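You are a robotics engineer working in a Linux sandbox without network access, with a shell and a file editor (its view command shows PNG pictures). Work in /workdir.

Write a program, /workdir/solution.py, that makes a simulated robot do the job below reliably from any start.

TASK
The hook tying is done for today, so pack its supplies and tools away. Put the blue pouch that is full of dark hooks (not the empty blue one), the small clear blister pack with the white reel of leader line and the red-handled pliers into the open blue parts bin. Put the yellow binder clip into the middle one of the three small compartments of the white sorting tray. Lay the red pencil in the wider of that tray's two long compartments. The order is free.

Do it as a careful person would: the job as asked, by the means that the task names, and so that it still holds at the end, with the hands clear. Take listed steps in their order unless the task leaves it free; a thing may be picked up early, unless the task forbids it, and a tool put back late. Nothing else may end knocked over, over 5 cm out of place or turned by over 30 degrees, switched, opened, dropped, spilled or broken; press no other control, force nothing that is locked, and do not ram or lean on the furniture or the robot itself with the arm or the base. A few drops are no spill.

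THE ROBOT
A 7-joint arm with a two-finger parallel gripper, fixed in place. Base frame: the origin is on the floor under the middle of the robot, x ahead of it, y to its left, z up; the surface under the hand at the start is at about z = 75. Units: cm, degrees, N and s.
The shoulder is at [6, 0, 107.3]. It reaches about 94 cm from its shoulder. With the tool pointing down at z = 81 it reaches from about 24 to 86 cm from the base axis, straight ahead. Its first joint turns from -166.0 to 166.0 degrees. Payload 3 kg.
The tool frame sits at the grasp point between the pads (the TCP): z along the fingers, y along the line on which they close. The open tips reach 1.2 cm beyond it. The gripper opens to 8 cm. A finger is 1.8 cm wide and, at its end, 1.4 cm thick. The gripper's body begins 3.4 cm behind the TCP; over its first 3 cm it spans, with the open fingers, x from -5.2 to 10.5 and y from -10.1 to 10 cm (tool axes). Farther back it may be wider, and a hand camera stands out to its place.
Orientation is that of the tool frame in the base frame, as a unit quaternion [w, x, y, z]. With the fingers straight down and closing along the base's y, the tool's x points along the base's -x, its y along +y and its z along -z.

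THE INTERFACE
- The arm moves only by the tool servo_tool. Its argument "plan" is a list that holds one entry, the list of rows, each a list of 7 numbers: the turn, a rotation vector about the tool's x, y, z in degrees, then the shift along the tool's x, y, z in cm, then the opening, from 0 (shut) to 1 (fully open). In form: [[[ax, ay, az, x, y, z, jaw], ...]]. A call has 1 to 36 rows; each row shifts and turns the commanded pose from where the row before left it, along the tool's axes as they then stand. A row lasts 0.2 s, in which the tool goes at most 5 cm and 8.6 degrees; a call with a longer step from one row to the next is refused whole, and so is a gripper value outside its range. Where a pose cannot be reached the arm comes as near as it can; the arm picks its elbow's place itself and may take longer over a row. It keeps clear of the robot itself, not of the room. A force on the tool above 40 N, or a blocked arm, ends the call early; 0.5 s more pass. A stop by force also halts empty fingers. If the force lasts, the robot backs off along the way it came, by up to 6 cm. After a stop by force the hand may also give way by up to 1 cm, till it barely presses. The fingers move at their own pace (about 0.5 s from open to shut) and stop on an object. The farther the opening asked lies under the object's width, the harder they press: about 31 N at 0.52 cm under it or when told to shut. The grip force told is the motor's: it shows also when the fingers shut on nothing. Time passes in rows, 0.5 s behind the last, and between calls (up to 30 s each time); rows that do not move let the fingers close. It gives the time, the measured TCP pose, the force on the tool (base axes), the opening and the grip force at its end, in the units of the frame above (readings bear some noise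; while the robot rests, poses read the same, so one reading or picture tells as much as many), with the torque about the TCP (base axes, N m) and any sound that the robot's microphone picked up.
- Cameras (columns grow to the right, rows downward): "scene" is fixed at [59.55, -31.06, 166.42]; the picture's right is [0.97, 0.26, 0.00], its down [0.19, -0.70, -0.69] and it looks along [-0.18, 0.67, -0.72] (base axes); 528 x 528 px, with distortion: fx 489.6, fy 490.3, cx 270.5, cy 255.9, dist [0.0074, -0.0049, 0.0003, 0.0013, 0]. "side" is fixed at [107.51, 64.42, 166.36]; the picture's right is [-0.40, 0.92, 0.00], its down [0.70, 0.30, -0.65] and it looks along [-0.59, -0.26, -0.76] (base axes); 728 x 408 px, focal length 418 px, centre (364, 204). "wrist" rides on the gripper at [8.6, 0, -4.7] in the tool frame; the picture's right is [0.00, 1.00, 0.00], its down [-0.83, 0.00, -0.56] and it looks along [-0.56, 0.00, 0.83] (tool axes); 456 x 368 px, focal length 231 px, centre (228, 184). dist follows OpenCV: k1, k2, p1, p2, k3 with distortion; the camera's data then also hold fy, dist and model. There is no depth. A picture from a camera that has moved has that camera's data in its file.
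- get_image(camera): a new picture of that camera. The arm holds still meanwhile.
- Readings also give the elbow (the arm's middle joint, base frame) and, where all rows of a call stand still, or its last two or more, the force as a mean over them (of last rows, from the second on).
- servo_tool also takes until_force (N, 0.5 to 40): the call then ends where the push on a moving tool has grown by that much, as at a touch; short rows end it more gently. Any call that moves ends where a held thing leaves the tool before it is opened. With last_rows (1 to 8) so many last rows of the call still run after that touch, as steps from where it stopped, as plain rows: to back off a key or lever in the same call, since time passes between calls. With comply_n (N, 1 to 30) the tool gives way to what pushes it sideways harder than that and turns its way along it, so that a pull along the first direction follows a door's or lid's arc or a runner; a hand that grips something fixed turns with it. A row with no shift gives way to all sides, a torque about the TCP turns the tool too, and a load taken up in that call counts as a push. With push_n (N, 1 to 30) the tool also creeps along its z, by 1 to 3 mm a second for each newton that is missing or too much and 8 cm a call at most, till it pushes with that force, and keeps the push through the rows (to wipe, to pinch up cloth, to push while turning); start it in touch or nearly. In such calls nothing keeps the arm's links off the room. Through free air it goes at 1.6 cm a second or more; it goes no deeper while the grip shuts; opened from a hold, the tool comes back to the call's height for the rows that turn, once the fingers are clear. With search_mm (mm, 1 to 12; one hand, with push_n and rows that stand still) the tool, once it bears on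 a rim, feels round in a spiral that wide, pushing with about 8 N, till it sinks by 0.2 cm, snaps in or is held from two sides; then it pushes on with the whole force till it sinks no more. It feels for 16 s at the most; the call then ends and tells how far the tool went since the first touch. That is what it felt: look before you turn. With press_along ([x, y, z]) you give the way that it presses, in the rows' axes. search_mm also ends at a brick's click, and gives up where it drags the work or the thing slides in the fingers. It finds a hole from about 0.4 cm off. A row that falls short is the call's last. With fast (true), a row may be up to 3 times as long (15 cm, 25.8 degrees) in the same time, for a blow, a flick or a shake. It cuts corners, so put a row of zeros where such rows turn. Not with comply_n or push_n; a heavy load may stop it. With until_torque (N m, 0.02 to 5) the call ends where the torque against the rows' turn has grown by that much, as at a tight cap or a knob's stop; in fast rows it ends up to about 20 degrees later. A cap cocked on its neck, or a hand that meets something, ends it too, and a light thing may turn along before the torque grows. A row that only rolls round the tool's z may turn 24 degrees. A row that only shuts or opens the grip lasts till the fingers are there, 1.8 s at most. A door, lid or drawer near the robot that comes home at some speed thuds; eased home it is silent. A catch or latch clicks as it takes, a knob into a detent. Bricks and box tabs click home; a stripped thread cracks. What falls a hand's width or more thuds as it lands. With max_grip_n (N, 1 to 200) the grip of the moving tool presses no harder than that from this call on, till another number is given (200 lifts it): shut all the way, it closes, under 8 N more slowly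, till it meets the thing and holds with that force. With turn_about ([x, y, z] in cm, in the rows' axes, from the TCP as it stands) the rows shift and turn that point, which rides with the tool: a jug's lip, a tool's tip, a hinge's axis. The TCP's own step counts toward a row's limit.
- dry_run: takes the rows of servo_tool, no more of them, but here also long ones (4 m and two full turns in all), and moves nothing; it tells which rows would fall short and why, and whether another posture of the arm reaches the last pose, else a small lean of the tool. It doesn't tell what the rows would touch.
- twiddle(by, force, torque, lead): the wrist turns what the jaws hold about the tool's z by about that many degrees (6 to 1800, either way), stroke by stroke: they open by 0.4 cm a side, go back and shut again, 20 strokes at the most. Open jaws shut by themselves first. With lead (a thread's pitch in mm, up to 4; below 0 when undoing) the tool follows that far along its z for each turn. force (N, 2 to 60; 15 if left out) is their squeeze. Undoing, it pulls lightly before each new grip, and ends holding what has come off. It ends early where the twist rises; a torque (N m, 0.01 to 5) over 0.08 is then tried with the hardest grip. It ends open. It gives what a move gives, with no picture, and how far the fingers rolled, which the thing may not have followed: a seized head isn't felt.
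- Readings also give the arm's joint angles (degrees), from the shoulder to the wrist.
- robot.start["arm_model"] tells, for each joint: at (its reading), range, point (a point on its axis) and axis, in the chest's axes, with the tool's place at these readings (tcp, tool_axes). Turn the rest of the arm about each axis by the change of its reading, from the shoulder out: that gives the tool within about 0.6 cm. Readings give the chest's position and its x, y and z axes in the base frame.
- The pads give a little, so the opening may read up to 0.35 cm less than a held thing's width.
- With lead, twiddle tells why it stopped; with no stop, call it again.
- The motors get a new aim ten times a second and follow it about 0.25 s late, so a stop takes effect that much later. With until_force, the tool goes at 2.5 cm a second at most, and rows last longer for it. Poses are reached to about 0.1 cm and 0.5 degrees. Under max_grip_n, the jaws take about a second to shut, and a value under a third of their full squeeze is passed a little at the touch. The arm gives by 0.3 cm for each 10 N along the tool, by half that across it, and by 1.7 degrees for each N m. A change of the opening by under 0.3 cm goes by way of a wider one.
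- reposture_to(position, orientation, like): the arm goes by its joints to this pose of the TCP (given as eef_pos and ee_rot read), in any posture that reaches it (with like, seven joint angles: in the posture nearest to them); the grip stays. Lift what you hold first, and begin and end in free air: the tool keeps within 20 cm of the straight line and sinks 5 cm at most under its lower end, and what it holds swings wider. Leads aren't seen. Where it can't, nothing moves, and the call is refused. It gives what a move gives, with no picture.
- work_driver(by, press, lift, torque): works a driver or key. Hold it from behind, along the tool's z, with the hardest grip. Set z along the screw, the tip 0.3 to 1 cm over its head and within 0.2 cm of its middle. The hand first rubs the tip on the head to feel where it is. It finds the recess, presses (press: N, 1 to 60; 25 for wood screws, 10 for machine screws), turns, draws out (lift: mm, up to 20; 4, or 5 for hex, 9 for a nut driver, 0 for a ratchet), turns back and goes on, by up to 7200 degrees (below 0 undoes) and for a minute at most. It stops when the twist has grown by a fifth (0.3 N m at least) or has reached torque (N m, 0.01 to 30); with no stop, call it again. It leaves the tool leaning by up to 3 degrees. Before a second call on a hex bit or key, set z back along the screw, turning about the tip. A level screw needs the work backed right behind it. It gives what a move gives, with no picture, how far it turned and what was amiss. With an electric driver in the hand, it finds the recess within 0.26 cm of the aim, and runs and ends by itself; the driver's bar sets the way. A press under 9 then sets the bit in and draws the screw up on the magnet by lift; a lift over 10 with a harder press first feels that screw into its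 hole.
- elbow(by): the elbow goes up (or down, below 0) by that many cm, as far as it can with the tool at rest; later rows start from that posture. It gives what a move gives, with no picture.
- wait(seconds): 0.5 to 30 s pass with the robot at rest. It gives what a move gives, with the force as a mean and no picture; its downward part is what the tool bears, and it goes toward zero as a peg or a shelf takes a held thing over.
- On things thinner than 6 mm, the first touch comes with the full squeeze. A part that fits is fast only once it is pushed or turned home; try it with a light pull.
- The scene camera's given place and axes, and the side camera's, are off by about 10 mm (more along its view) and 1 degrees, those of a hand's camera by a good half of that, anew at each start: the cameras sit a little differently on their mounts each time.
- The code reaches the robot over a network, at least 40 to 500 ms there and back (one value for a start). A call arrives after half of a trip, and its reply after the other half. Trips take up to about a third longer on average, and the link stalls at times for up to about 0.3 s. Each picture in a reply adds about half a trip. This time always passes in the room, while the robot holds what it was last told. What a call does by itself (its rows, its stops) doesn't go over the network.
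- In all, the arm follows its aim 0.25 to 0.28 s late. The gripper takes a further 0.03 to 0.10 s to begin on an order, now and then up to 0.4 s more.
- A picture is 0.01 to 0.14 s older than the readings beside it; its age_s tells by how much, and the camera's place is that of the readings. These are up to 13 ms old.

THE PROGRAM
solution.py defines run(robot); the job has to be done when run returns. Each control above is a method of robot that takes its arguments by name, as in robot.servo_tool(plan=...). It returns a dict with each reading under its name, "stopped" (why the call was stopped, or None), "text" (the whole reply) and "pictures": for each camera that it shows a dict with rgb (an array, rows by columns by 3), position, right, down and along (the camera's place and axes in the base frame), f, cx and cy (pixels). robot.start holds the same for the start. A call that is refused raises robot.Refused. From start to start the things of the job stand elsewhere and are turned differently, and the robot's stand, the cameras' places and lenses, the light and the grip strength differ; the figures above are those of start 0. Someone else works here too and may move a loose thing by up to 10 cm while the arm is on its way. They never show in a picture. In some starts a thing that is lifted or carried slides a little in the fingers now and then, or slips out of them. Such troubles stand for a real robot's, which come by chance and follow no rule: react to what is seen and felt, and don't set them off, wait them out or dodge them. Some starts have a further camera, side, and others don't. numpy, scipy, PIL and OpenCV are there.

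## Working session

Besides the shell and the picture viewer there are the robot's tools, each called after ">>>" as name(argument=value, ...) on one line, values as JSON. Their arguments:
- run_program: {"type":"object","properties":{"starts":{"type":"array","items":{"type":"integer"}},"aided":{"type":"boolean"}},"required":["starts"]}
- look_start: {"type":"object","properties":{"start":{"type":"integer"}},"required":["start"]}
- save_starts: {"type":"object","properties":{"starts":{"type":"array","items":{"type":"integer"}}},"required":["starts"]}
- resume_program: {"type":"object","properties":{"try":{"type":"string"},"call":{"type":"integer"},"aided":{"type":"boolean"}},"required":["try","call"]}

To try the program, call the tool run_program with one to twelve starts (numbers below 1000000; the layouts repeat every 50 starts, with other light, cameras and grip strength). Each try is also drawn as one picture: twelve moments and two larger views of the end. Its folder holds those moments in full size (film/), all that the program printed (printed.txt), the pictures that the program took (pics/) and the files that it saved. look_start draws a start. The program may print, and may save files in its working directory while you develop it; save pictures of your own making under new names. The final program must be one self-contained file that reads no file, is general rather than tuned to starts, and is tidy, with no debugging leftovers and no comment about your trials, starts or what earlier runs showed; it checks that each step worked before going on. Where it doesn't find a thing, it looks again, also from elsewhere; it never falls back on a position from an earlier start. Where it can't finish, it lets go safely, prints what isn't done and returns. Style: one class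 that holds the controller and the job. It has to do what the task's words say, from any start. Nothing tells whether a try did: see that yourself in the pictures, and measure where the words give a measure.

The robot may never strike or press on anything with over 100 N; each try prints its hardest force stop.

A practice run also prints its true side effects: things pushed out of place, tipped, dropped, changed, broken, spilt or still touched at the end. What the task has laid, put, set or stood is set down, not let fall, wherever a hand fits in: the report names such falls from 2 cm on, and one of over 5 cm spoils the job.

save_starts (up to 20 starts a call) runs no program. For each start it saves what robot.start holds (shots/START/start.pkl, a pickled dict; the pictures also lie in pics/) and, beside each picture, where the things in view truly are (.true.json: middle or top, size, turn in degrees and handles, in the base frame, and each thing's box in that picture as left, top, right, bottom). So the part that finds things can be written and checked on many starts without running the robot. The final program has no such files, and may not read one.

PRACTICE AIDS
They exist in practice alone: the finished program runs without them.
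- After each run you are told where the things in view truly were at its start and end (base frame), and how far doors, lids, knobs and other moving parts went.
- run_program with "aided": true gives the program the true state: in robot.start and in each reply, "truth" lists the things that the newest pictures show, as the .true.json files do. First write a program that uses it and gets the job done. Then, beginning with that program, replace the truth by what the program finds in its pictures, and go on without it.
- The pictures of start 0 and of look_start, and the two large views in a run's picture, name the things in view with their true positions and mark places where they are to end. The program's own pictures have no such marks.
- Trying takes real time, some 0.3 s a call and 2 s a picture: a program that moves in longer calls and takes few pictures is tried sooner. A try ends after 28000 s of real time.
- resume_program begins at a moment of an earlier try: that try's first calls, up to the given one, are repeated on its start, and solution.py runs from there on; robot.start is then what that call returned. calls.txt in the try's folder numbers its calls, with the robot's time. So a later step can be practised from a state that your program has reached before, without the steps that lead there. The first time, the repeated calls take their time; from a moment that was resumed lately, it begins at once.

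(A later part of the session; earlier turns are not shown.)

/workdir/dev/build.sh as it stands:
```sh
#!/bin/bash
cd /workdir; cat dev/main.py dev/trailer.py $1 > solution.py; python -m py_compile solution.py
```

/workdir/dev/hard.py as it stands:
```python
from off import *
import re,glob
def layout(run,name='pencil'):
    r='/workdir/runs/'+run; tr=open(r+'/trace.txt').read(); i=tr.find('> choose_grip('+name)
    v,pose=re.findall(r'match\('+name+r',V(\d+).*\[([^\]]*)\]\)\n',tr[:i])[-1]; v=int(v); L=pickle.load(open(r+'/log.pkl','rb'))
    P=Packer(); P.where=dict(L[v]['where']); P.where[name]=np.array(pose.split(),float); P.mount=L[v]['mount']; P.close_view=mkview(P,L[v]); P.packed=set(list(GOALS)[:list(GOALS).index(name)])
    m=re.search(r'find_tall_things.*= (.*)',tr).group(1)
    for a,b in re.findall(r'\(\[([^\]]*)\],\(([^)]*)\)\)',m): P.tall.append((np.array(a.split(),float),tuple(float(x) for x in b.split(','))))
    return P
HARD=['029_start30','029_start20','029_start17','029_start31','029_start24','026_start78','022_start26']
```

```bash
cd /workdir; sed -n 860,1330p dev/main.py
```

```text
                cost += 0.5 * (x * (heading - 90) > 0) + abs(twist) * (abs(pitch) + 4 * abs(roll)) / 80
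                grip.opening += abs(twist) / 25
            if self.sound(name, grip) and not repeats:
                yield cost, grip

    def resting(self, name):
        """A thing's pose, at the height of the table or of the part of the tray that it lies on."""
        pose = self.where[name]
        x0, x1, y0, y1, _ = BLOCKS[name][0]
        under = to_base(lattice(0.7 * x0, 0.7 * x1, 0.5 * y0, 0.5 * y1, 0, 0, 0.2), pose)
        tray = np.array([(*self.where['tray'], *block) for block in BLOCKS['tray']])
        return np.array([*pose[:2], self.ground(under, tray, 0.0).max(), pose[3]])

    def grip_pose(self, grip, pose):
        """The tool's pose for a grip on a thing, with the fingertips on what the thing rests on."""
        rot = self.hand(pose[3] + grip.heading + grip.twist, grip.pitch, grip.roll)
        pos = to_base((grip.x, 0, 0), pose) - 0.75 * rot[:, 2]
        pos[2] = pose[2] - (np.vstack(self.finger_points(grip.opening)) @ rot[2]).min()
        return pos, rot

    def load_of(self, name, grip):
        """Points of a thing in the tool's frame, once the fingers have squared it up."""
        if name == 'pouch':
            return lattice(-5.0, 5.0, -3.5, 3.5, 0.0, 6.0, 1.8) @ spin(1, grip.pitch)
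        square = SimpleNamespace(**{**vars(grip), 'twist': 0})
        pos, rot = self.grip_pose(square, np.zeros(4))
        points = np.vstack([lattice(x0, x1, y0, y1, z, z, 1.0)
                            for x0, x1, y0, y1, top in BLOCKS[name] for z in (0, top)])
        return (points - pos) @ rot

    def around(self, name, points):
        """The close view's colour classes at points on the table, with the thing itself left out."""
        itself = np.array([(*self.where[name], *block) for block in BLOCKS[name]])
        points = points * (1, 1, 0) + (0, 0, TABLE)
        beside = self.ground(points, itself + np.eye(9)[8], 0.6) == TABLE
        return self.sample(self.close_view, points) * beside[:, None]

    def hooks_under(self, points):
        """The area of loose hooks, near the pencil, in the ground that some points cover."""
        _, one_per_cell = np.unique(np.rint(2 * points) @ (1000, 1, 0), return_index=True)
        return ramp(self.around('pencil', points[one_per_cell])[:, HOOKS], 0.3, 0.7).sum() / 4

    @staticmethod
    def swept_by_push(pose, after):
        """Points that the pencil passes over as it shifts and rolls on a little."""
        shaft = lattice(*BLOCKS['pencil'][0][:4], 0, 0, 0.4)
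        start = to_base(shaft, pose)
        step = to_base(shaft, after) - start
        step *= 1 + 1.3 / np.maximum(np.linalg.norm(step, axis=1, keepdims=True), 0.15)
        return np.linspace(start, start + step, 16).reshape(-1, 3)

    def swept_by_grip(self, grip, pose):
        """Points that the fingertips and the swinging pencil pass over as a grip shuts."""
        pos, rot = self.grip_pose(grip, pose)
        width = grip.opening / 2 + 1.5
        tips = lattice(-1.0, 1.0, -width, width, TIP, TIP, 0.4) @ rot.T + pos
        shaft = lattice(-8.6 - grip.x, 8.6 - grip.x, -0.4, 0.4, 0, 0, 0.4)
        swing = [shaft @ spin(2, turn).T for turn in np.linspace(0, grip.twist, abs(grip.twist) // 2 + 1)]
        return np.vstack([tips, to_base(np.vstack(swing) + (grip.x, 0, 0), pose)])

    def clear_grips(self, name, pose):
        """The (cost, grip) that are in reach and keep clear of all else, for a thing in some pose."""
        blocks = self.obstacles(name)
        for cost, grip in self.grips(name):
            pos, rot = self.grip_pose(grip, pose)
            if not self.reachable(pos, rot, HOVER, stretch=STRETCH * (self.pushes_made[name] >= 2)):
                continue
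            fingers = np.vstack(self.finger_points(grip.opening))
            points = np.vstack([self.body + (0, 0, 0.4), fingers])
            cramp = next((cramp for margin, cramp in ((2.0, 0), (1.1, 3), (0.5, 9))
                          if self.lowest(pos, rot, points, blocks, margin) < pos[2] + 0.3), None)
            if cramp is None:
                continue
            if grip.twist and self.lowest(pos, rot, self.load_of(name, grip), blocks, 0.2) > pos[2] + 1.0:
                if name != 'pencil' or abs(grip.twist) > 15:
                    continue
                cost += 6
            if name == 'pencil':
                under = self.sample(self.close_view, fingers[fingers[:, 2] == TIP] @ rot.T + pos)
                hooks = self.hooks_under(self.swept_by_grip(grip, pose))
                if hooks > 1.0 and self.pushes_made[name] < 3:
                    continue
                cost += 8 * ramp(under[:, LIGHT].mean(), 0.03, 0.2) + 10 * hooks
            yield cost + cramp + max(0.0, 1.5 - self.spare_reach(pos, rot)), grip

    def choose_grip(self, name):
        """The best clear grip that allows putting the thing away, or None."""
        useless = set()
        for _, grip in sorted(self.clear_grips(name, self.resting(name)), key=first):
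            hold = (grip.x, grip.heading, grip.pitch, grip.roll)
            if hold not in useless and self.choose_place(name, grip) is not None:
                return grip
            useless.add(hold)
        return None

    def pushes(self, name):
        """Ways to shift a thing: a spot for the fingertips and their moves, each with how far it takes
        the thing's point there along. All are in the thing's frame."""
        moves = [spin(2, angle)[:, 0] * length for angle in range(0, 360, 15) for length in (1.5, 3.0, 5.0)]
        for spot in TOP_SPOTS.get(name, ()):
            follows = 0.3 if name in SIDE_SPOTS else 0.8
            yield np.array([*spot, 0.15]), [(move, move * follows) for move in moves]
        for x, y in {(x, side * y) for x, y in SIDE_SPOTS.get(name, ()) for side in (1, -1)}:
            inward = np.array([0, -np.sign(y), 0] if abs(y) > 2 else [-np.sign(x), 0, 0])
            spot = np.array([x, y, 0.3 * height_of(name) - 0.1]) - inward * self.splay(x) * (name == 'pliers')
            least = 0.99 if name == 'pencil' else 0.85
            yield spot, [(move, move * (1 - 0.7 / np.linalg.norm(move))) for move in moves
                         if move @ inward > least * np.linalg.norm(move)]

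    @staticmethod
    def pushed(name, pose, spot, slide, opening):
        """A thing's pose after a point of it has slid. Before a shut hand the pencil mostly rolls."""
        gyration = GYRATION[name] * (3 if name == 'pencil' and not opening else 1)
        turn = np.cross(spot, slide)[2] / (gyration ** 2 + spot @ spot)
        return np.r_[to_base(slide - np.cross((0, 0, turn), spot), pose), pose[3] + np.degrees(turn)]

    def crowding(self, name, pose, after):
        """How bad a shift is: what the thing bumps into, and how cramped, far or off the cloth it ends."""
        blocks = self.obstacles(name)
        outline = np.vstack([lattice(*block[:4], 0, 0, 0.8) for block in BLOCKS[name]])
        way = [to_base(outline, pose + part * (after - pose)) for part in (0.3, 0.6, 1.0)]
        bumps = sum(np.maximum(self.ground(at, blocks, 0.0) - pose[2], 0).mean() for at in way)
        room = way[-1][::4]
        if name in SIDE_SPOTS:
            room = np.vstack([room, to_base(lattice(0, 0, -10, 10, 0, 0, 1.0), after)])
        near = sum(np.maximum(self.ground(room, blocks, margin) - pose[2], 0).mean() for margin in range(8))
        far = max(0.0, span_to(after) - 75) + 6 * max(0.0, span_to(after) - FAR)
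        return 10 * bumps + 30 * self.around(name, way[-1])[:, LIGHT].mean(), near + far

    def stances(self, pose, spot, way, opening):
        """The tool's poses with the shut fingertips at a spot. The open hand reaches farther: it sets
        one finger there, to rake along a way."""
        for pitch, yaw in itertools.product((0, -15, 20, -25, 30, 40), range(0, 360, 10)):
            rot = self.hand(yaw, pitch)
            pos = to_base(spot + (0, 0, 0.9 * abs(rot[2, 0])), pose) - TIP * rot[:, 2]
            if not opening:
                yield pos, rot
            elif abs(rot[:, 1] @ way) > 0.75:
                yield pos + rot[:, 1] * np.sign(rot[:, 1] @ way) * (opening / 2 + 0.9), rot

    @staticmethod
    def shares(shift, opening):
        """Splits a fingertip's shift into the length raked by narrowing the jaws and the hand's move."""
        length = np.linalg.norm(shift)
        raked = min(length, RAKE) if opening else 0.0
        return raked, shift * (1 - raked / length)

    def choose_push(self, name):
        """The tool's pose and opening at a thing, and the shift from there, that best open a grip."""
        pose, blocks = self.resting(name), self.obstacles(name)
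        fingers = {gap: np.vstack(self.finger_points(gap)) for gap in (0.0, FULL_GAP)}

        def clear(pos, rot, opening):
            points = np.vstack([self.body, fingers[opening]])
            tips = points[points[:, 2] == TIP] @ rot.T + pos
            return (self.reachable(pos, rot, HOVER, stretch=STRETCH * bool(opening))
                    and self.lowest(pos, rot, points, blocks, 0.4) < pos[2] + 0.4 * height_of(name)
                    and (name != 'pencil' or self.hooks_under(tips) < 0.3))

        options = []
        for (spot, moves), opening in itertools.product(self.pushes(name), fingers):
            way = spin(2, pose[3]) @ moves[0][0] / np.linalg.norm(moves[0][0])
            if opening and (name != 'pencil' or way @ (SHOULDER - pose[:3]) < 0):
                continue
            stances = [stance for stance in self.stances(pose, spot, way, opening) if clear(*stance, opening)]
            for move, slide in moves if stances else ():
                after = self.pushed(name, pose, spot, slide, opening)
                if name != 'pencil' or self.hooks_under(self.swept_by_push(pose, after)) < 0.3:
                    harm, cramp = self.crowding(name, pose, after)
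                    options.append((harm + cramp, harm, after, stances, opening, spin(2, pose[3]) @ move))
        best = []
        for cost, harm, after, stances, opening, shift in sorted(options, key=first):
            move = self.shares(shift, opening)[1]
            stance = next(((pos, rot) for pos, rot in stances if clear(pos + move, rot, opening)), None)
            if stance is not None:
                ease = [grip_cost for grip_cost, _ in self.clear_grips(name, after)]
                if ease or span_to(after) < max(span_to(pose), FAR):
                    cost += 3 * harm + np.mean(sorted(ease + [40.0] * 4)[:4])
                    best.append((cost, *stance, opening, shift))
            if len(best) == 20:
                break
        if not best:
            raise RuntimeError(f'there is no room to get at the {name}')
        return min(best, key=first)[1:]

    def hover_height(self, container, load, rot):
        """The height at which the tool brings a load over a container."""
        return TABLE + height_of(container) + max(6.0, 2.0 - (self.tipped(load) @ rot[2]).min())

    def choose_place(self, name, grip):
        """The tool's pose that brings a held thing lowest into its compartment, or None."""
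        container, (x0, x1, y0, y1) = GOALS[name]
        home, blocks, load = self.where[container], self.obstacles(name), self.load_of(name, grip)
        width, play = HOLDS[name]
        points = np.vstack([self.body, *self.finger_points(min(np.mean(width) + play, FULL_GAP)),
                            load if name != 'pouch' else np.empty((0, 3))])
        if container == 'bin':
            shifts = list(itertools.product((0, 1.3, -1.3), (-0.5, -2.5)))
            leans = itertools.product((0, 10, -10, 20, -20), (0, 10, -10))
        else:
            shifts = [(0, 0)]
            leans = itertools.product((0, 5, -5, 9, -9, 12, -12, 20), {0, -grip.roll})
        lean_cost = 0.025 if name == 'pencil' else 0.125
        best = (np.inf,)
        for heading, (pitch, roll) in itertools.product((0, 90, 180, 270), leans):
            rot = self.hand(home[3] + heading, grip.pitch + pitch, grip.roll + roll)
            spread = load @ rot.T @ spin(2, home[3])
            low, high = spread.min(0), spread.max(0)
            for shift in shifts:
                at = np.array([(x0 + x1) / 2 + shift[0], (y0 + y1) / 2 + shift[1], 8.0]) - (low + high) / 2
                room = min(*(at + low)[:2] - (x0, y0), *(x1, y1) - (at + high)[:2])
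                pos = to_base(at, home)
                if room < 0.6 or self.spare_reach(pos, rot) < -2:
                    continue
                margin = 0.4 if container == 'tray' else 0.7
                spare = (0.1 if name == 'pencil' else 0.4) * margin
                pos[2] = self.lowest(pos, rot, points, blocks, margin) + spare
                cost = (pos[2] + spread[:, 2].mean() + lean_cost * (abs(pitch) + abs(roll))
                        + 0.5 * np.hypot(*shift) / 1.3 * (name != 'pack') + max(0.0, 1.8 - room)
                        + 0.004 * abs(self.state_of(pos, rot)[5] - bearing(pos) - 45))
                if (cost < best[0] and pos[2] < TABLE + height_of(container) + 2
                        and self.reachable(pos, rot, self.hover_height(container, load, rot) - pos[2])):
                    best = (cost, pos, rot)
        return best[1:] or None

    # ------------------------------------------------------------------ the job

    def confirm(self, name):
        """A picture that shows a thing still lying where it was found."""
        view, pose = self.snap(), self.where[name]
        score, now = self.refine(name, [view], pose, if_hidden=1.0)
        turned = name != 'pouch' and abs(now[3] - pose[3]) > 15
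        if score < 0.6 * SURE[name] or np.hypot(*(now - pose)[:2]) > 2.5 or turned:
            raise RuntimeError(f'the {name} did not stay in place')
        return view

    def pick(self, name, grip):
        """Comes down on a thing, making sure on the way that it is still there, and lifts it."""
        pos, rot = self.grip_pose(grip, self.resting(name))
        self.jaw = grip.opening
        self.travel(pos + (0, 0, HOVER), rot)
        self.where[name] = self.refine(name, [self.close_view, self.confirm(name)], self.where[name])[1]
        pos, rot = self.grip_pose(grip, self.resting(name))
        pos[2] += CLEARANCE[name]
        self.taken_from = (pos, rot)
        self.move(pos + (0, 0, 3.3), rot, speed=10.0)
        self.confirm(name)
        self.tried[name].append(grip)
        swings = name == 'pencil' and grip.twist
        squeeze = GENTLE if name == 'pouch' or swings else FIRM
        self.close_on(name, pos, squeeze)
        if name != 'pouch' and self.pos[2] > pos[2] + 0.3:
            self.set_jaw(self.gap + 1.0)
            self.close_on(name, pos, squeeze)
        self.load = self.load_of(name, grip)
        pos, rot = self.aim
        lift = [pos + (0, 0, 0.8), pos + (0, 0, 2.0) + self.way_out()]
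        self.follow([self.state_of(at, rot) for at in lift], speed=4.0)
        if swings:
            self.set_jaw(0.0, max_grip_n=FIRM)
        self.rise(6.0, speed=6.0)
        if name == 'pouch':
            self.covered = self.snap().maps[..., BLUE] > 0.3
        self.check_hold(name)
        self.tried[name].clear()

    def close_on(self, name, pos, squeeze):
        """Feels its way down the last stretch to a grip and shuts the fingers."""
        touched = (self.move(pos + (0, 0, 0.9), until_force=TOUCH)
                   or self.move(pos, speed=1.0, until_force=TOUCH))
        short = self.pos[2] - pos[2]
        landed = short > (3.5 if name == 'pouch' else 0.8)
        self.tried[name][-1].blocked = landed or (name == 'pencil' and short > 0.25)
        if landed:
            raise RuntimeError(f'a finger landed on something beside the {name}')
        if name == 'pouch' and self.crumpled and len(self.tried[name]) == 1:
            self.rise(0.3)
        elif name == 'pouch':
            self.press()
            self.crumpled = True
        elif touched:
            self.rise(CLEARANCE[name])
        else:
            self.settle(pos[2])
        self.set_jaw(0.0, max_grip_n=squeeze)
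        self.check_hold(name)

    def way_out(self):
        """The shift that takes a load lying close beside a container out from under its rim."""
        for container, size in RIMS.items():
            pose = self.where[container]
            local = to_local(self.load @ self.rot.T + self.pos, pose)[:, :2]
            beyond = np.abs(local) - size
            nearest = beyond.max(1).argmin()
            axis = beyond[nearest].argmax()
            if beyond[nearest, axis] < 1.2 and (np.abs(local.mean(0)) > size).any():
                return spin(2, pose[3])[:, axis] * np.sign(local[nearest, axis]) * (2.2 - beyond[nearest, axis])
        return np.zeros(3)

    def push_free(self, name):
        """Pushes or draws a thing a little way out of a place that leaves no room for a grip."""
        self.tried[name].clear()
        self.pushes_made[name] += 1
        pos, rot, self.jaw, shift = self.choose_push(name)
        self.travel(pos + (0, 0, HOVER), rot)
        self.confirm(name)
        self.move(pos + (0, 0, 3.3), speed=10.0)
        if self.move(pos, speed=1.5, until_force=TOUCH):
            self.press()
        raked, move = self.shares(shift, self.jaw)
        for _ in range(round(raked / 0.5)):
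            self.set_jaw(self.jaw - 1.0, 1)
        self.move(self.aim[0] + move, speed=1.5, until_force=3 * PRESS)
        self.rise(2.0, speed=4.0)
        self.where[name][:2] += shift[:2] / 2

    def check_hold(self, name):
        least, most = HOLDS[name][0]
        if not least < self.gap < most:
            raise RuntimeError(f'no proper hold on the {name}')

    def deliver(self, name, grip):
        """Carries the held thing to its container, checks that this is still there and sets it down inside."""
        container = GOALS[name][0]
        rim = TABLE + height_of(container)
        pos, rot = self.choose_place(name, grip)
        load = self.load
        hover = self.hover_height(container, load, rot)
        self.travel(np.array([*pos[:2], hover]), rot, skip=name)
        if self.rim_in_view(container) < 0.65:
            raise RuntimeError(f'the {container} did not stay in place')
        self.check_hold(name)
        if self.move(pos, rot, speed=2.5, until_force=TOUCH):
            if self.pos[2] > max(rim - 1.0, pos[2] + 1.0):
                raise RuntimeError(f'something keeps the {name} from going in')
            self.rise(0.2)
        else:
            self.settle(pos[2])
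        self.check_hold(name)
        self.let_go(name)
        self.where[name] = np.array([*(pos + rot @ load.mean(0))[:2], TABLE, 0.0])
        low = self.aim[0]
        self.move(np.array([*pos[:2], hover]), speed=10.0)
        if name == 'pouch':
            self.shed(low)

    def rim_in_view(self, container):
        """The share of a container's rim that a new picture shows where it should be."""
        _, seen, found = self.edges(container, self.snap(), self.where[container], 0.5)
        return found.sum() / seen.sum() if seen.sum() > 8 else 1.0

    def shed(self, low):
        """While the pouch clings to a finger and so hides the bin's rim, dips and works the fingers."""
        high = self.aim[0]
        for _ in range(4):
            if self.rim_in_view('bin') > 0.9:
                return
            self.move(low + (0, 0, 0.5), speed=6.0)
            self.set_jaw(3.0)
            self.set_jaw(FULL_GAP)
            self.move(high, speed=10.0)

    def let_go(self, name):
        """Opens the fingers. If walls stop them, it eases off so as not to wedge, and tries higher up."""
        self.load, self.covered = np.empty((0, 3)), None
        opening = self.gap + HOLDS[name][1]
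        for _ in range(4):
            self.set_jaw(opening)
            if self.gap > self.jaw - 0.15:
                return
            self.set_jaw(max(self.gap - 0.4, 0.0))
            self.rise(0.4)

    def is_home(self, name, pose):
        """Whether a pose puts a thing's main part inside its compartment."""
        container, (x0, x1, y0, y1) = GOALS[name]
        half = {'pencil': 7.0, 'clip': 0.7}.get(name, 0.0)
        ends = to_local(to_base(lattice(-half, half, 0, 0, 0, 0, 7.0), pose), self.where[container])[:, :2]
        return bool(((ends > (x0 + 0.1, y0 + 0.1)) & (ends < (x1 - 0.1, y1 - 0.1))).all())

    def shows_inside(self, name, view):
        """Whether a view of its container shows a thing in its compartment."""
        container, (x0, x1, y0, y1) = GOALS[name]
        if container == 'tray':
            score, pose = self.match(name, view, self.where[container], 11, TABLE + 0.4)
            return score > 0.35 and self.is_home(name, pose)
        colour, width, area = SIGNS[name]
        u, v = np.meshgrid(np.arange(x0 + 1, x1 - 1, 0.2), np.arange(y0 + 1, y1 - 1, 0.2))
        floor = self.sample(view, to_base(np.dstack([u, v, np.full(u.shape, 2.0)]), self.where[container]))
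        disc = cv2.getStructuringElement(cv2.MORPH_ELLIPSE, (round(width / 0.2),) * 2)
        return cv2.morphologyEx(floor[..., colour].copy(), cv2.MORPH_OPEN, disc).sum() * 0.2 ** 2 > area

    def lies_in_place(self, name):
        """Looks into the container, if need be from other sides too, for the thing in its compartment."""
        container, (x0, x1, y0, y1) = GOALS[name]
        self.jaw = FULL_GAP
        yaw = None
        for tilt in (CAMERA_TILT, 26, CAMERA_TILT):
            middle = to_base(((x0 + x1) / 2, (y0 + y1) / 2, 0), self.where[container])
            view = self.look_at(middle, 34 if container == 'bin' else 26, tilt, yaw)
            fitting, pose = self.match(container, view, self.where[container], 12)
            if fitting > 0.6:
                self.where[container] = pose
                if self.shows_inside(name, view):
                    return True
            yaw = self.other_side(middle, 70)
        return False

    def put_back(self, name):
        pos, rot = self.taken_from
        self.rise(3.0, speed=5.0)
        self.travel(pos + (0, 0, 5.0), rot, skip=name)
        self.move(pos + (0, 0, 0.2), speed=2.0, until_force=TOUCH)

    def recover(self, name):
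        """After a failed step: sets down what is still held, and lifts the open hand clear."""
        self.overview = []
        if len(self.load):
            self.set_jaw(0.0)
            if self.gap > HOLDS[name][0][0]:
                self.attempt(self.put_back, name)
            else:
                back = self.where[name][:2] - self.pos[:2]
                self.where[name][:2] = self.pos[:2] + back * 8.0 / max(np.hypot(*back), 8.0)
        if self.jaw == 0:
            self.let_go(name)
        self.attempt(self.rise, 6.0)
        self.jaw = FULL_GAP

    def transfer(self, name):
        grip = self.choose_grip(name)
        if grip is None:
            self.push_free(name)
            return False
        self.pick(name, grip)
        self.deliver(name, grip)
        return True

    def pack_away(self, name):
        """Tries till a thing is seen in its compartment; tells if it is."""
        for _ in range(ATTEMPTS):
            if not self.find(name) or self.is_home(name, self.where[name]):
                break
            if not self.attempt(self.transfer, name):
                self.recover(name)
                self.require(GOALS[name][0])
            elif self.lies_in_place(name):
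                return True
        return self.lies_in_place(name)

    def attempt(self, step, *arguments):
        """Runs a step; if it meets trouble, says so and gives False."""
        try:
            return step(*arguments)
        except self.troubles as trouble:
            print(f'Trouble: {trouble}')
            return False

    def do_job(self):
        if self.attempt(self.survey) or self.attempt(self.survey):
            for name in [*GOALS] * 2:
                if name not in self.packed and self.attempt(self.pack_away, name):
                    self.packed.add(name)
        yaw = self.state_of(*self.aim)[5]
        self.attempt(self.travel, polar(50, bearing(self.pos), TABLE + 35), self.hand(yaw))
        missing = [name for name in GOALS if name not in self.packed]
        print('Not put away: ' + ', '.join(missing) if missing else 'Everything is put away.')


def run(robot):
    Packer(robot).do_job()
```

```bash
cd /workdir; cat dev/x_pencil.py; echo ----; cat dev/trailer.py; echo ----; cat dev/t43.py; ls runs | tail -20; dev/build.sh dev/x_pencil.py; wc -l solution.py
```

```text
def MAIN(P):
    P.attempt(P.survey)
    for n in ('pliers', 'pack', 'pouch', 'clip'): P.where.pop(n, None) if n == 'zzz' else None
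    print(P.attempt(P.pack_away, 'pencil') or P.attempt(P.pack_away, 'pencil'))
----


# ---- development logging
import pickle as _pk, time as _tm, traceback as _tb
np.set_printoptions(precision=2, suppress=True, linewidth=200)
_F = None; _LOG = []; _D = [0]
def _fmt(v):
    if isinstance(v, SimpleNamespace): return 'V%d' % v.id if hasattr(v, 'id') else str({k: x for k, x in vars(v).items()})
    if isinstance(v, np.ndarray): return 'R' if v.shape == (3, 3) else str(v)
    if isinstance(v, (list, tuple)): return '(' + ','.join(_fmt(x) for x in v) + ')'
    if isinstance(v, (float, np.floating)): return '%.2f' % v
    return str(v)
def _w(s): _F.write('  ' * _D[0] + s + '\n'); _F.flush()
def _wrap(name, pre=False):
    f = getattr(Packer, name)
    def g(self, *a, **k):
        if pre: _w('> %s%s' % (name, _fmt(a)))
        _D[0] += pre
        try: r = f(self, *a, **k)
        except Exception as e:
            _D[0] -= pre; _w('! %s %r' % (name, e)); raise
        _D[0] -= pre
        if not pre or r is not None: _w('%s%s = %s' % (name, '' if pre else _fmt(a), _fmt(r)))
        return r
    setattr(Packer, name, g)
class _Robot:
    def __init__(s, r): s.r = r; s.start = r.start; s.Refused = r.Refused; s.n = 0
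    def __getattr__(s, k):
        def call(**a):
            o = getattr(s.r, k)(**a); s.n += 1
            if k == 'get_image': s.last = o
            elif 'eef_pos' in o:
                snd = [l for l in o['text'].split('\n') if 'sound' in l or 'heard' in l or 'reach' in l]
                _w(('' if k == 'servo_tool' else k + ' ') + '#%d t%.0f p%s g%.2f F%s T%s q%s %s %s' % (s.n, o['time_s'], o['eef_pos'], o['finger_gap'], o['ft_force'], o['torque'], [int(a) for a in o['joint angles']], (o['stopped'] or '')[:60], snd or ''))
            return o
        return call
def run(robot):
    global _F
    _F = open('trace.txt', 'w'); rb = _Robot(robot); snap = Packer.snap
    def snap2(self, camera='wrist'):
        v = snap(self, camera); v.id = len(_LOG); pic = dict(rb.last['pictures'][camera])
        _LOG.append(dict(pic=pic, cam=camera, p=self.pos.copy(), R=self.rot.copy(), gap=self.gap, load=self.load.copy(), mount=self.mount.copy(), truth=rb.last.get('truth'), tag='#%d' % rb.n, where=dict(self.where)))
        return v
    Packer.snap = snap2
    for n in TRACE_PRE: _wrap(n, True)
    for n in TRACE: _wrap(n)
    t0 = _tm.process_time(); P = Packer(rb)
    try: MAIN(P)
    except Exception: _w(_tb.format_exc()); print(_tb.format_exc()[-600:])
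    _w('mount %s cpu %.0f' % (P.mount, _tm.process_time() - t0))
    _pk.dump(_LOG, open('log.pkl', 'wb'))
TRACE_PRE = ['push_free', 'find', 'pick', 'deliver', 'recover', 'lies_in_place', 'survey', 'sweep', 'choose_grip']
TRACE = ['rim_in_view', 'fit_bin', 'choose_push', 'match', 'find_tall_things', 'choose_place', 'shows_inside']
def MAIN(P): P.do_job()
----
from hard import *
import time
def sim(P,show=True):
    s='span %.1f'%span_to(P.where['pencil']); real=P.where['pencil'].copy()
    ar=P.around
    def around(name,points):
        keep=P.where[name]; P.where[name]=real
        try: return ar(name,points)
        finally: P.where[name]=keep
    P.around=around
    for k in range(5):
        t=time.time(); g=P.choose_grip('pencil')
        if g:
            pose=P.resting('pencil'); s+=' GRIP %s hooks %.1f sp %.1f %.0fs'%([g.x,g.heading,g.twist,g.pitch,g.roll],P.hooks_under(P.swept_by_grip(g,pose)),P.spare_reach(*P.grip_pose(g,pose)),time.time()-t); break
        P.pushes_made['pencil']+=1; t=time.time()
        try: pos,rot,op,shift=P.choose_push('pencil')
        except RuntimeError: s+=' | NO ROOM'; continue
        pose=P.where['pencil']; tip=pos+TIP*rot[:,2]; st=P.state_of(pos,rot)
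        if op: tip=tip-rot[:,1]*np.sign(rot[:,1]@shift)*4.9
        spot=to_local(tip,pose); mv=shift@spin(2,pose[3]); spot[2]=0
        after=P.pushed('pencil',pose,spot,mv*(1-.7/np.linalg.norm(mv)),op); h=P.crowding('pencil',pose,after)[0]; P.where['pencil']=after
        s+=' | op%d spot%s mv%s yaw%.0f lean%.0f sp%.1f harm%.1f %.0fs'%(op,spot[:2].round(1),mv[:2].round(1),st[5],np.hypot(*st[3:5]),P.spare_reach(pos,rot),h,time.time()-t)
    return s
if __name__=='__main__':
    for run in sys.argv[1:]: print(run,sim(layout(run)),flush=True)
045_start188
045_start203
045_start206
045_start209
045_start216
045_start219
045_start221
045_start222
045_start223
045_start225
045_start227
045_start238
046_start138
046_start170
046_start188
046_start238
046_start37
046_start38
046_start87
046_start88
1389 solution.py
```

>>> run_program(starts=[38,88,138,188,238,37,137], aided=true)

```text
start 38: the program ran to its end; ended at 207 s after 80 calls; force stops 0; side effects: none; picture: runs/047_start38/film.png
truly, at the start (base frame, cm): hook pouch middle [73.3, 16.9, 76.0]; blue bin top [51.9, -16.9, 75.4], turned -67.0 degrees; leader line pack middle [55.9, 24.1, 76.0], turned -3.0 degrees; binder clip middle [49.8, 33.7, 75.4], turned 20.0 degrees; rig tray top [44.8, 59.5, 75.4], turned -5.0 degrees; pliers middle [47.3, 11.5, 75.8], turned -88.0 degrees; pencil middle [92.3, -12.1, 75.4], turned 89.0 degrees; rig tray top [45.3, 65.4, 75.4], turned -5.0 degrees; parts bin middle [51.9, -16.9, 81.2], turned -67.0 degrees
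truly, at the end (base frame, cm): hook pouch middle [73.3, 16.9, 76.0]; leader line pack middle [55.9, 24.1, 76.0], turned -3.0 degrees; binder clip middle [49.8, 33.7, 75.4], turned 20.0 degrees; rig tray top [44.8, 59.5, 75.4], turned -5.0 degrees; pliers middle [47.3, 11.5, 75.8], turned -88.0 degrees; pencil middle [45.6, 65.5, 75.8], turned 176.0 degrees; rig tray top [45.3, 65.4, 75.4], turned -5.0 degrees; sorting tray middle [45.1, 63.3, 76.7], turned -5.0 degrees; spool of braid middle [73.0, 60.0, 76.1], turned -98.0 degrees; magnifying glass middle [72.0, 45.0, 75.9], turned -10.0 degrees; long wooden rule middle [81.0, 71.1, 75.1], turned 0.0 degrees
truly, parts that move: clip jaw turns from 0 (shut) to 24 (open) degrees: -0 at the start, -0 to -0 on the way, -0 at the end
Trouble: there is no room to get at the pencil
True

start 88: the program ran to its end; ended at 244 s after 95 calls; force stops 0; side effects: none; picture: runs/047_start88/film.png
truly, at the start (base frame, cm): hook pouch middle [73.3, 16.9, 76.0]; blue bin top [51.9, -16.9, 75.4], turned -67.0 degrees; leader line pack middle [55.9, 24.1, 76.0], turned -3.0 degrees; binder clip middle [49.8, 33.7, 75.4], turned 20.0 degrees; rig tray top [44.8, 59.5, 75.4], turned -5.0 degrees; pliers middle [47.3, 11.5, 75.8], turned -88.0 degrees; pencil middle [92.3, -12.1, 75.4], turned 89.0 degrees; rig tray top [45.3, 65.4, 75.4], turned -5.0 degrees; clip jaw middle [48.8, 33.3, 75.9], turned to -0.0 degrees (shut 0.0, open 24.0); parts bin middle [51.9, -16.9, 81.2], turned -67.0 degrees
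truly, at the end (base frame, cm): hook pouch middle [73.3, 16.9, 76.0]; blue bin top [51.9, -16.9, 75.4], turned -67.0 degrees; leader line pack middle [55.9, 24.1, 76.0], turned -3.0 degrees; binder clip middle [49.8, 33.7, 75.4], turned 20.0 degrees; rig tray top [44.8, 59.5, 75.4], turned -5.0 degrees; pliers middle [47.3, 11.5, 75.8], turned -88.0 degrees; pencil middle [46.2, 65.0, 75.8], turned 171.0 degrees; rig tray top [45.3, 65.4, 75.4], turned -5.0 degrees; sorting tray middle [45.1, 63.3, 76.7], turned -5.0 degrees; spool of braid middle [73.0, 60.0, 76.1], turned -98.0 degrees; clip jaw middle [48.8, 33.3, 75.9], turned to -0.0 degrees (shut 0.0, open 24.0); magnifying glass middle [72.0, 45.0, 75.9], turned -10.0 degrees; long wooden rule middle [81.0, 71.1, 75.1], turned 0.0 degrees
truly, parts that move: clip jaw turns from 0 (shut) to 24 (open) degrees: -0 at the start, -0 to -0 on the way, -0 at the end
Trouble: there is no room to get at the pencil
Trouble: stopped in row 4: the held thing left the tool; the commanded pose is now the measured one
True

start 138: the program ran to its end; ended at 288 s after 102 calls; force stops 0; side effects: none; picture: runs/047_start138/film.png
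truly, at the start (base frame, cm): hook pouch middle [73.3, 16.9, 76.0]; blue bin top [51.9, -16.9, 75.4], turned -67.0 degrees; leader line pack middle [55.9, 24.1, 76.0], turned -3.0 degrees; binder clip middle [49.8, 33.7, 75.4], turned 20.0 degrees; rig tray top [44.8, 59.5, 75.4], turned -5.0 degrees; pliers middle [47.3, 11.5, 75.8], turned -88.0 degrees; pencil middle [92.3, -12.1, 75.4], turned 89.0 degrees; rig tray top [45.3, 65.4, 75.4], turned -5.0 degrees; parts bin middle [51.9, -16.9, 81.2], turned -67.0 degrees
truly, at the end (base frame, cm): hook pouch middle [73.3, 16.9, 76.0]; blue bin top [51.9, -16.9, 75.4], turned -67.0 degrees; leader line pack middle [55.9, 24.1, 76.0], turned -3.0 degrees; binder clip middle [49.8, 33.7, 75.4], turned 20.0 degrees; rig tray top [44.8, 59.5, 75.4], turned -5.0 degrees; pliers middle [47.3, 11.5, 75.8], turned -88.0 degrees; pencil middle [46.3, 65.4, 75.8], turned 175.0 degrees; rig tray top [45.3, 65.4, 75.4], turned -5.0 degrees; sorting tray middle [45.1, 63.3, 76.7], turned -5.0 degrees; spool of braid middle [73.0, 60.0, 76.1], turned -98.0 degrees; clip jaw middle [48.8, 33.3, 75.9], turned to -0.0 degrees (shut 0.0, open 24.0); magnifying glass middle [72.0, 45.0, 75.9], turned -10.0 degrees; long wooden rule middle [81.0, 71.1, 75.1], turned 0.0 degrees
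truly, parts that move: clip jaw turns from 0 (shut) to 24 (open) degrees: -0 at the start, -0 to -0 on the way, -0 at the end
Trouble: there is no room to get at the pencil
Trouble: no proper hold on the pencil
True

start 188: the program ran to its end; ended at 271 s after 116 calls; force stops 0; side effects: none; picture: runs/047_start188/film.png
truly, at the start (base frame, cm): hook pouch middle [73.3, 16.9, 76.0]; blue bin top [51.9, -16.9, 75.4], turned -67.0 degrees; leader line pack middle [55.9, 24.1, 76.0], turned -3.0 degrees; rig tray top [44.8, 59.5, 75.4], turned -5.0 degrees; pliers middle [47.3, 11.5, 75.8], turned -88.0 degrees; pencil middle [92.3, -12.1, 75.4], turned 89.0 degrees; rig tray top [45.3, 65.4, 75.4], turned -5.0 degrees
truly, at the end (base frame, cm): hook pouch middle [73.3, 16.9, 76.0]; blue bin top [51.9, -16.9, 75.4], turned -67.0 degrees; leader line pack middle [55.9, 24.1, 76.0], turned -3.0 degrees; rig tray top [44.8, 59.5, 75.4], turned -5.0 degrees; pliers middle [47.3, 11.5, 75.8], turned -88.0 degrees; pencil middle [45.8, 64.6, 75.8], turned 170.0 degrees; rig tray top [45.3, 65.4, 75.4], turned -5.0 degrees; sorting tray middle [45.1, 63.3, 76.7], turned -5.0 degrees; spool of braid middle [73.0, 60.0, 76.1], turned -98.0 degrees; clip jaw middle [48.8, 33.3, 75.9], turned to -0.0 degrees (shut 0.0, open 24.0); magnifying glass middle [72.0, 45.0, 75.9], turned -10.0 degrees; long wooden rule middle [81.0, 71.1, 75.1], turned 0.0 degrees
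truly, parts that move: clip jaw turns from 0 (shut) to 24 (open) degrees: -0 at the start, -0 to -0 on the way, -0 at the end
Trouble: there is no room to get at the pencil
Trouble: no proper hold on the pencil
Trouble: no proper hold on the pencil
True

start 238: the program ran to its end; ended at 213 s after 85 calls; force stops 0; side effects: none; picture: runs/047_start238/film.png
truly, at the start (base frame, cm): hook pouch middle [73.3, 16.9, 76.0]; blue bin top [51.9, -16.9, 75.4], turned -67.0 degrees; leader line pack middle [55.9, 24.1, 76.0], turned -3.0 degrees; binder clip middle [49.8, 33.7, 75.4], turned 20.0 degrees; rig tray top [44.8, 59.5, 75.4], turned -5.0 degrees; pliers middle [47.3, 11.5, 75.8], turned -88.0 degrees; pencil middle [92.3, -12.1, 75.4], turned 89.0 degrees; rig tray top [45.3, 65.4, 75.4], turned -5.0 degrees; parts bin middle [51.9, -16.9, 81.2], turned -67.0 degrees
truly, at the end (base frame, cm): hook pouch middle [73.3, 16.9, 76.0]; blue bin top [51.9, -16.9, 75.4], turned -67.0 degrees; leader line pack middle [55.9, 24.1, 76.0], turned -3.0 degrees; binder clip middle [49.8, 33.7, 75.4], turned 20.0 degrees; rig tray top [44.8, 59.5, 75.4], turned -5.0 degrees; pliers middle [47.3, 11.5, 75.8], turned -88.0 degrees; pencil middle [46.0, 65.4, 75.8], turned 175.0 degrees; rig tray top [45.3, 65.4, 75.4], turned -5.0 degrees; sorting tray middle [45.1, 63.3, 76.7], turned -5.0 degrees; spool of braid middle [73.0, 60.0, 76.1], turned -98.0 degrees; clip jaw middle [48.8, 33.3, 75.9], turned to -0.0 degrees (shut 0.0, open 24.0); magnifying glass middle [72.0, 45.0, 75.9], turned -10.0 degrees; long wooden rule middle [81.0, 71.1, 75.1], turned 0.0 degrees
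truly, parts that move: clip jaw turns from 0 (shut) to 24 (open) degrees: -0 at the start, -0 to -0 on the way, -0 at the end
Trouble: there is no room to get at the pencil
True

start 37: the program ran to its end; ended at 419 s after 142 calls; force stops 0; side effects: none; picture: runs/047_start37/film.png
truly, at the start (base frame, cm): hook pouch middle [57.5, 60.3, 76.0]; blue bin top [69.4, 26.5, 75.4], turned 64.0 degrees; leader line pack middle [33.1, 33.7, 76.0], turned -47.0 degrees; binder clip middle [32.0, 56.2, 75.4], turned -163.0 degrees; rig tray top [5.6, 74.0, 75.4], turned -138.0 degrees; pliers middle [42.7, 43.1, 75.8], turned 149.0 degrees; pencil middle [78.5, 42.5, 75.4], turned 108.0 degrees; rig tray top [9.6, 69.6, 75.4], turned -138.0 degrees
truly, at the end (base frame, cm): hook pouch middle [57.5, 60.3, 76.0]; blue bin top [69.4, 26.5, 75.4], turned 64.0 degrees; leader line pack middle [33.1, 33.7, 76.0], turned -47.0 degrees; binder clip middle [32.0, 56.2, 75.4], turned -163.0 degrees; rig tray top [5.6, 74.0, 75.4], turned -138.0 degrees; pliers middle [42.7, 43.1, 75.8], turned 149.0 degrees; pencil middle [80.6, 49.2, 75.4], turned 107.0 degrees; rig tray top [9.6, 69.6, 75.4], turned -138.0 degrees; sorting tray middle [8.2, 71.1, 76.7], turned -138.0 degrees; clip jaw middle [33.0, 56.5, 75.9], turned to -0.0 degrees (shut 0.0, open 24.0); spool of braid middle [26.8, 90.5, 76.1], turned -53.0 degrees; magnifying glass middle [36.7, 79.2, 75.9], turned 35.0 degrees; long wooden rule middle [24.6, 104.0, 75.1], turned 45.0 degrees
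truly, parts that move: clip jaw turns from 0 (shut) to 24 (open) degrees: -0 at the start, -0 to -0 on the way, -0 at the end
Trouble: there is no room to get at the pencil
Trouble: there is no room to get at the pencil
Trouble: there is no room to get at the pencil
Trouble: there is no room to get at the pencil
Trouble: there is no room to get at the pencil
Trouble: there is no room to get at the pencil
Trouble: there is no room to get at the pencil
Trouble: there is no room to get at the pencil
Trouble: there is no room to get at the pencil
Trouble: there is no room to get at the pencil
Trouble: there is no room to get at the pencil
Trouble: there is no room to get at the pencil
Trouble: there is no room to get at the pencil
Trouble: there is no room to get at the pencil
Trouble: there is no room to get at the pencil
False

start 137: the program ran to its end; ended at 159 s after 70 calls; force stops 0; side effects: none; picture: runs/047_start137/film.png
truly, at the start (base frame, cm): hook pouch middle [57.5, 60.3, 76.0]; blue bin top [69.4, 26.5, 75.4], turned 64.0 degrees; leader line pack middle [33.1, 33.7, 76.0], turned -47.0 degrees; binder clip middle [32.1, 56.2, 75.4], turned -163.0 degrees; rig tray top [5.7, 74.0, 75.4], turned -138.0 degrees; pliers middle [42.7, 43.1, 75.8], turned 149.0 degrees; pencil middle [78.5, 42.4, 75.4], turned 108.0 degrees; rig tray top [9.6, 69.6, 75.4], turned -138.0 degrees; clip jaw middle [33.0, 56.5, 75.9], turned to -0.0 degrees (shut 0.0, open 24.0)
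truly, at the end (base frame, cm): hook pouch middle [57.5, 60.3, 76.0]; blue bin top [69.4, 26.5, 75.4], turned 64.0 degrees; leader line pack middle [33.1, 33.7, 76.0], turned -47.0 degrees; binder clip middle [32.1, 56.2, 75.4], turned -163.0 degrees; rig tray top [5.7, 74.0, 75.4], turned -138.0 degrees; pliers middle [42.7, 43.1, 75.8], turned 149.0 degrees; pencil middle [9.9, 69.7, 75.8], turned -140.0 degrees; rig tray top [9.6, 69.6, 75.4], turned -138.0 degrees; sorting tray middle [8.2, 71.1, 76.7], turned -138.0 degrees; clip jaw middle [33.0, 56.5, 75.9], turned to -0.0 degrees (shut 0.0, open 24.0); spool of braid middle [26.9, 90.5, 76.1], turned -53.0 degrees; magnifying glass middle [36.8, 79.2, 75.9], turned 35.0 degrees; long wooden rule middle [24.7, 104.0, 75.1], turned 45.0 degrees
truly, parts that move: clip jaw turns from 0 (shut) to 24 (open) degrees: -0 at the start, -0 to -0 on the way, -0 at the end
True
```

```bash
cd /workdir; grep -n -v '^ *#' runs/047_start37/trace.txt | sed -n 1,200p | cut -c1-220 | grep -n -A60 'find(pencil)' | head -90
```

```text
19:34:> find(pencil)
20-36:  match(pencil,V17,[ 79.05  44.43  75.   108.  ],14) = (0.57,[ 79.05  40.6   75.   108.68])
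21-37:find = True
22-38:> choose_grip(pencil)
23-39:> push_free(pencil)
24-40:  choose_push(pencil) = ([74.88 46.91 76.56],R,8.00,[-2.84 -0.96  0.  ])
25-52:> recover(pencil)
26-54:> find(tray)
27-56:  match(tray,V19,[  8.22  71.18  75.   222.12],14) = (1.00,[  8.23  71.25  75.   222.09])
28-57:find = True
29:58:> find(pencil)
30-60:  match(pencil,V20,[ 77.63  40.12  75.   108.68],14) = (1.05,[ 81.15  47.72  75.   106.06])
31-62:  match(pencil,V21,[ 81.15  47.72  75.   106.06],14) = (1.14,[ 80.52  49.61  75.   106.76])
32-63:find = True
33-64:> choose_grip(pencil)
34-65:> push_free(pencil)
35-66:  ! choose_push RuntimeError('there is no room to get at the pencil')
36-67:! push_free RuntimeError('there is no room to get at the pencil')
37-68:> recover(pencil)
38-70:> find(tray)
39-72:  match(tray,V22,[  8.23  71.25  75.   222.09],14) = (1.00,[  8.24  71.18  75.   222.07])
40-73:find = True
41:74:> find(pencil)
42-76:  match(pencil,V23,[ 80.52  49.61  75.   106.76],14) = (1.17,[ 80.61  49.68  75.   106.63])
43-77:find = True
44-78:> choose_grip(pencil)
45-79:> push_free(pencil)
46-80:  ! choose_push RuntimeError('there is no room to get at the pencil')
47-81:! push_free RuntimeError('there is no room to get at the pencil')
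48-82:> recover(pencil)
49-84:> find(tray)
50-86:  match(tray,V24,[  8.24  71.18  75.   222.07],14) = (1.00,[  8.25  71.13  74.97 222.09])
51-87:find = True
52:88:> find(pencil)
53-90:  match(pencil,V25,[ 80.61  49.68  75.   106.63],14) = (1.16,[ 80.59  49.7   75.   106.67])
54-91:find = True
55-92:> choose_grip(pencil)
56-93:> push_free(pencil)
57-94:  ! choose_push RuntimeError('there is no room to get at the pencil')
58-95:! push_free RuntimeError('there is no room to get at the pencil')
59-96:> recover(pencil)
60-98:> find(tray)
61-100:  match(tray,V26,[  8.25  71.13  74.97 222.09],14) = (1.00,[  8.25  71.18  74.98 222.1 ])
62-101:find = True
63:102:> find(pencil)
64-104:  match(pencil,V27,[ 80.59  49.7   75.   106.67],14) = (1.16,[ 80.6   49.66  75.   106.61])
65-105:find = True
66-106:> choose_grip(pencil)
67-107:> push_free(pencil)
68-108:  ! choose_push RuntimeError('there is no room to get at the pencil')
69-109:! push_free RuntimeError('there is no room to get at the pencil')
70-110:> recover(pencil)
71-112:> find(tray)
72-114:  match(tray,V28,[  8.25  71.18  74.98 222.1 ],14) = (1.00,[  8.24  71.16  74.96 222.09])
73-115:find = True
74:116:> find(pencil)
75-118:  match(pencil,V29,[ 80.6   49.66  75.   106.61],14) = (1.16,[ 80.61  49.57  75.   106.56])
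76-119:find = True
77-120:> choose_grip(pencil)
78-121:> push_free(pencil)
79-122:  ! choose_push RuntimeError('there is no room to get at the pencil')
80-123:! push_free RuntimeError('there is no room to get at the pencil')
81-124:> recover(pencil)
82-126:> find(tray)
83-128:  match(tray,V30,[  8.24  71.16  74.96 222.09],14) = (1.00,[  8.23  71.15  75.   222.1 ])
84-129:find = True
85:130:> find(pencil)
86-132:  match(pencil,V31,[ 80.61  49.57  75.   106.56],14) = (1.16,[ 80.6   49.61  75.   106.79])
87-133:find = True
88-134:> choose_grip(pencil)
89-135:> push_free(pencil)
90-136:  ! choose_push RuntimeError('there is no room to get at the pencil')
91-137:! push_free RuntimeError('there is no room to get at the pencil')
92-138:> recover(pencil)
93-140:> find(tray)
94-142:  match(tray,V32,[  8.23  71.15  75.   222.1 ],14) = (1.00,[  8.26  71.17  75.   222.09])
95-143:find = True
96:144:> find(pencil)
97-146:  match(pencil,V33,[ 80.6   49.61  75.   106.79],14) = (1.16,[ 80.59  49.57  75.   106.6 ])
98-147:find = True
99-148:> choose_grip(pencil)
100-149:> push_free(pencil)
101-150:  ! choose_push RuntimeError('there is no room to get at the pencil')
102-151:! push_free RuntimeError('there is no room to get at the pencil')
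103-152:> recover(pencil)
104-154:> find(tray)
105-156:  elbow #88 t257 p[3.74, 71.23, 94.89] g8.04 F[0.4, -0.9, -0.2] T[0.01, 0.0, 0.03] q[89, 41, 14, 78, -45, 74, -61]  ['out of reach, approached as far as the arm can: row 1']
106-157:  match(tray,V34,[  8.26  71.17  75.   222.09],14) = (1.00,[  8.24  71.15  74.97 222.08])
107-158:find = True
108-159:> lies_in_place(pencil)
```

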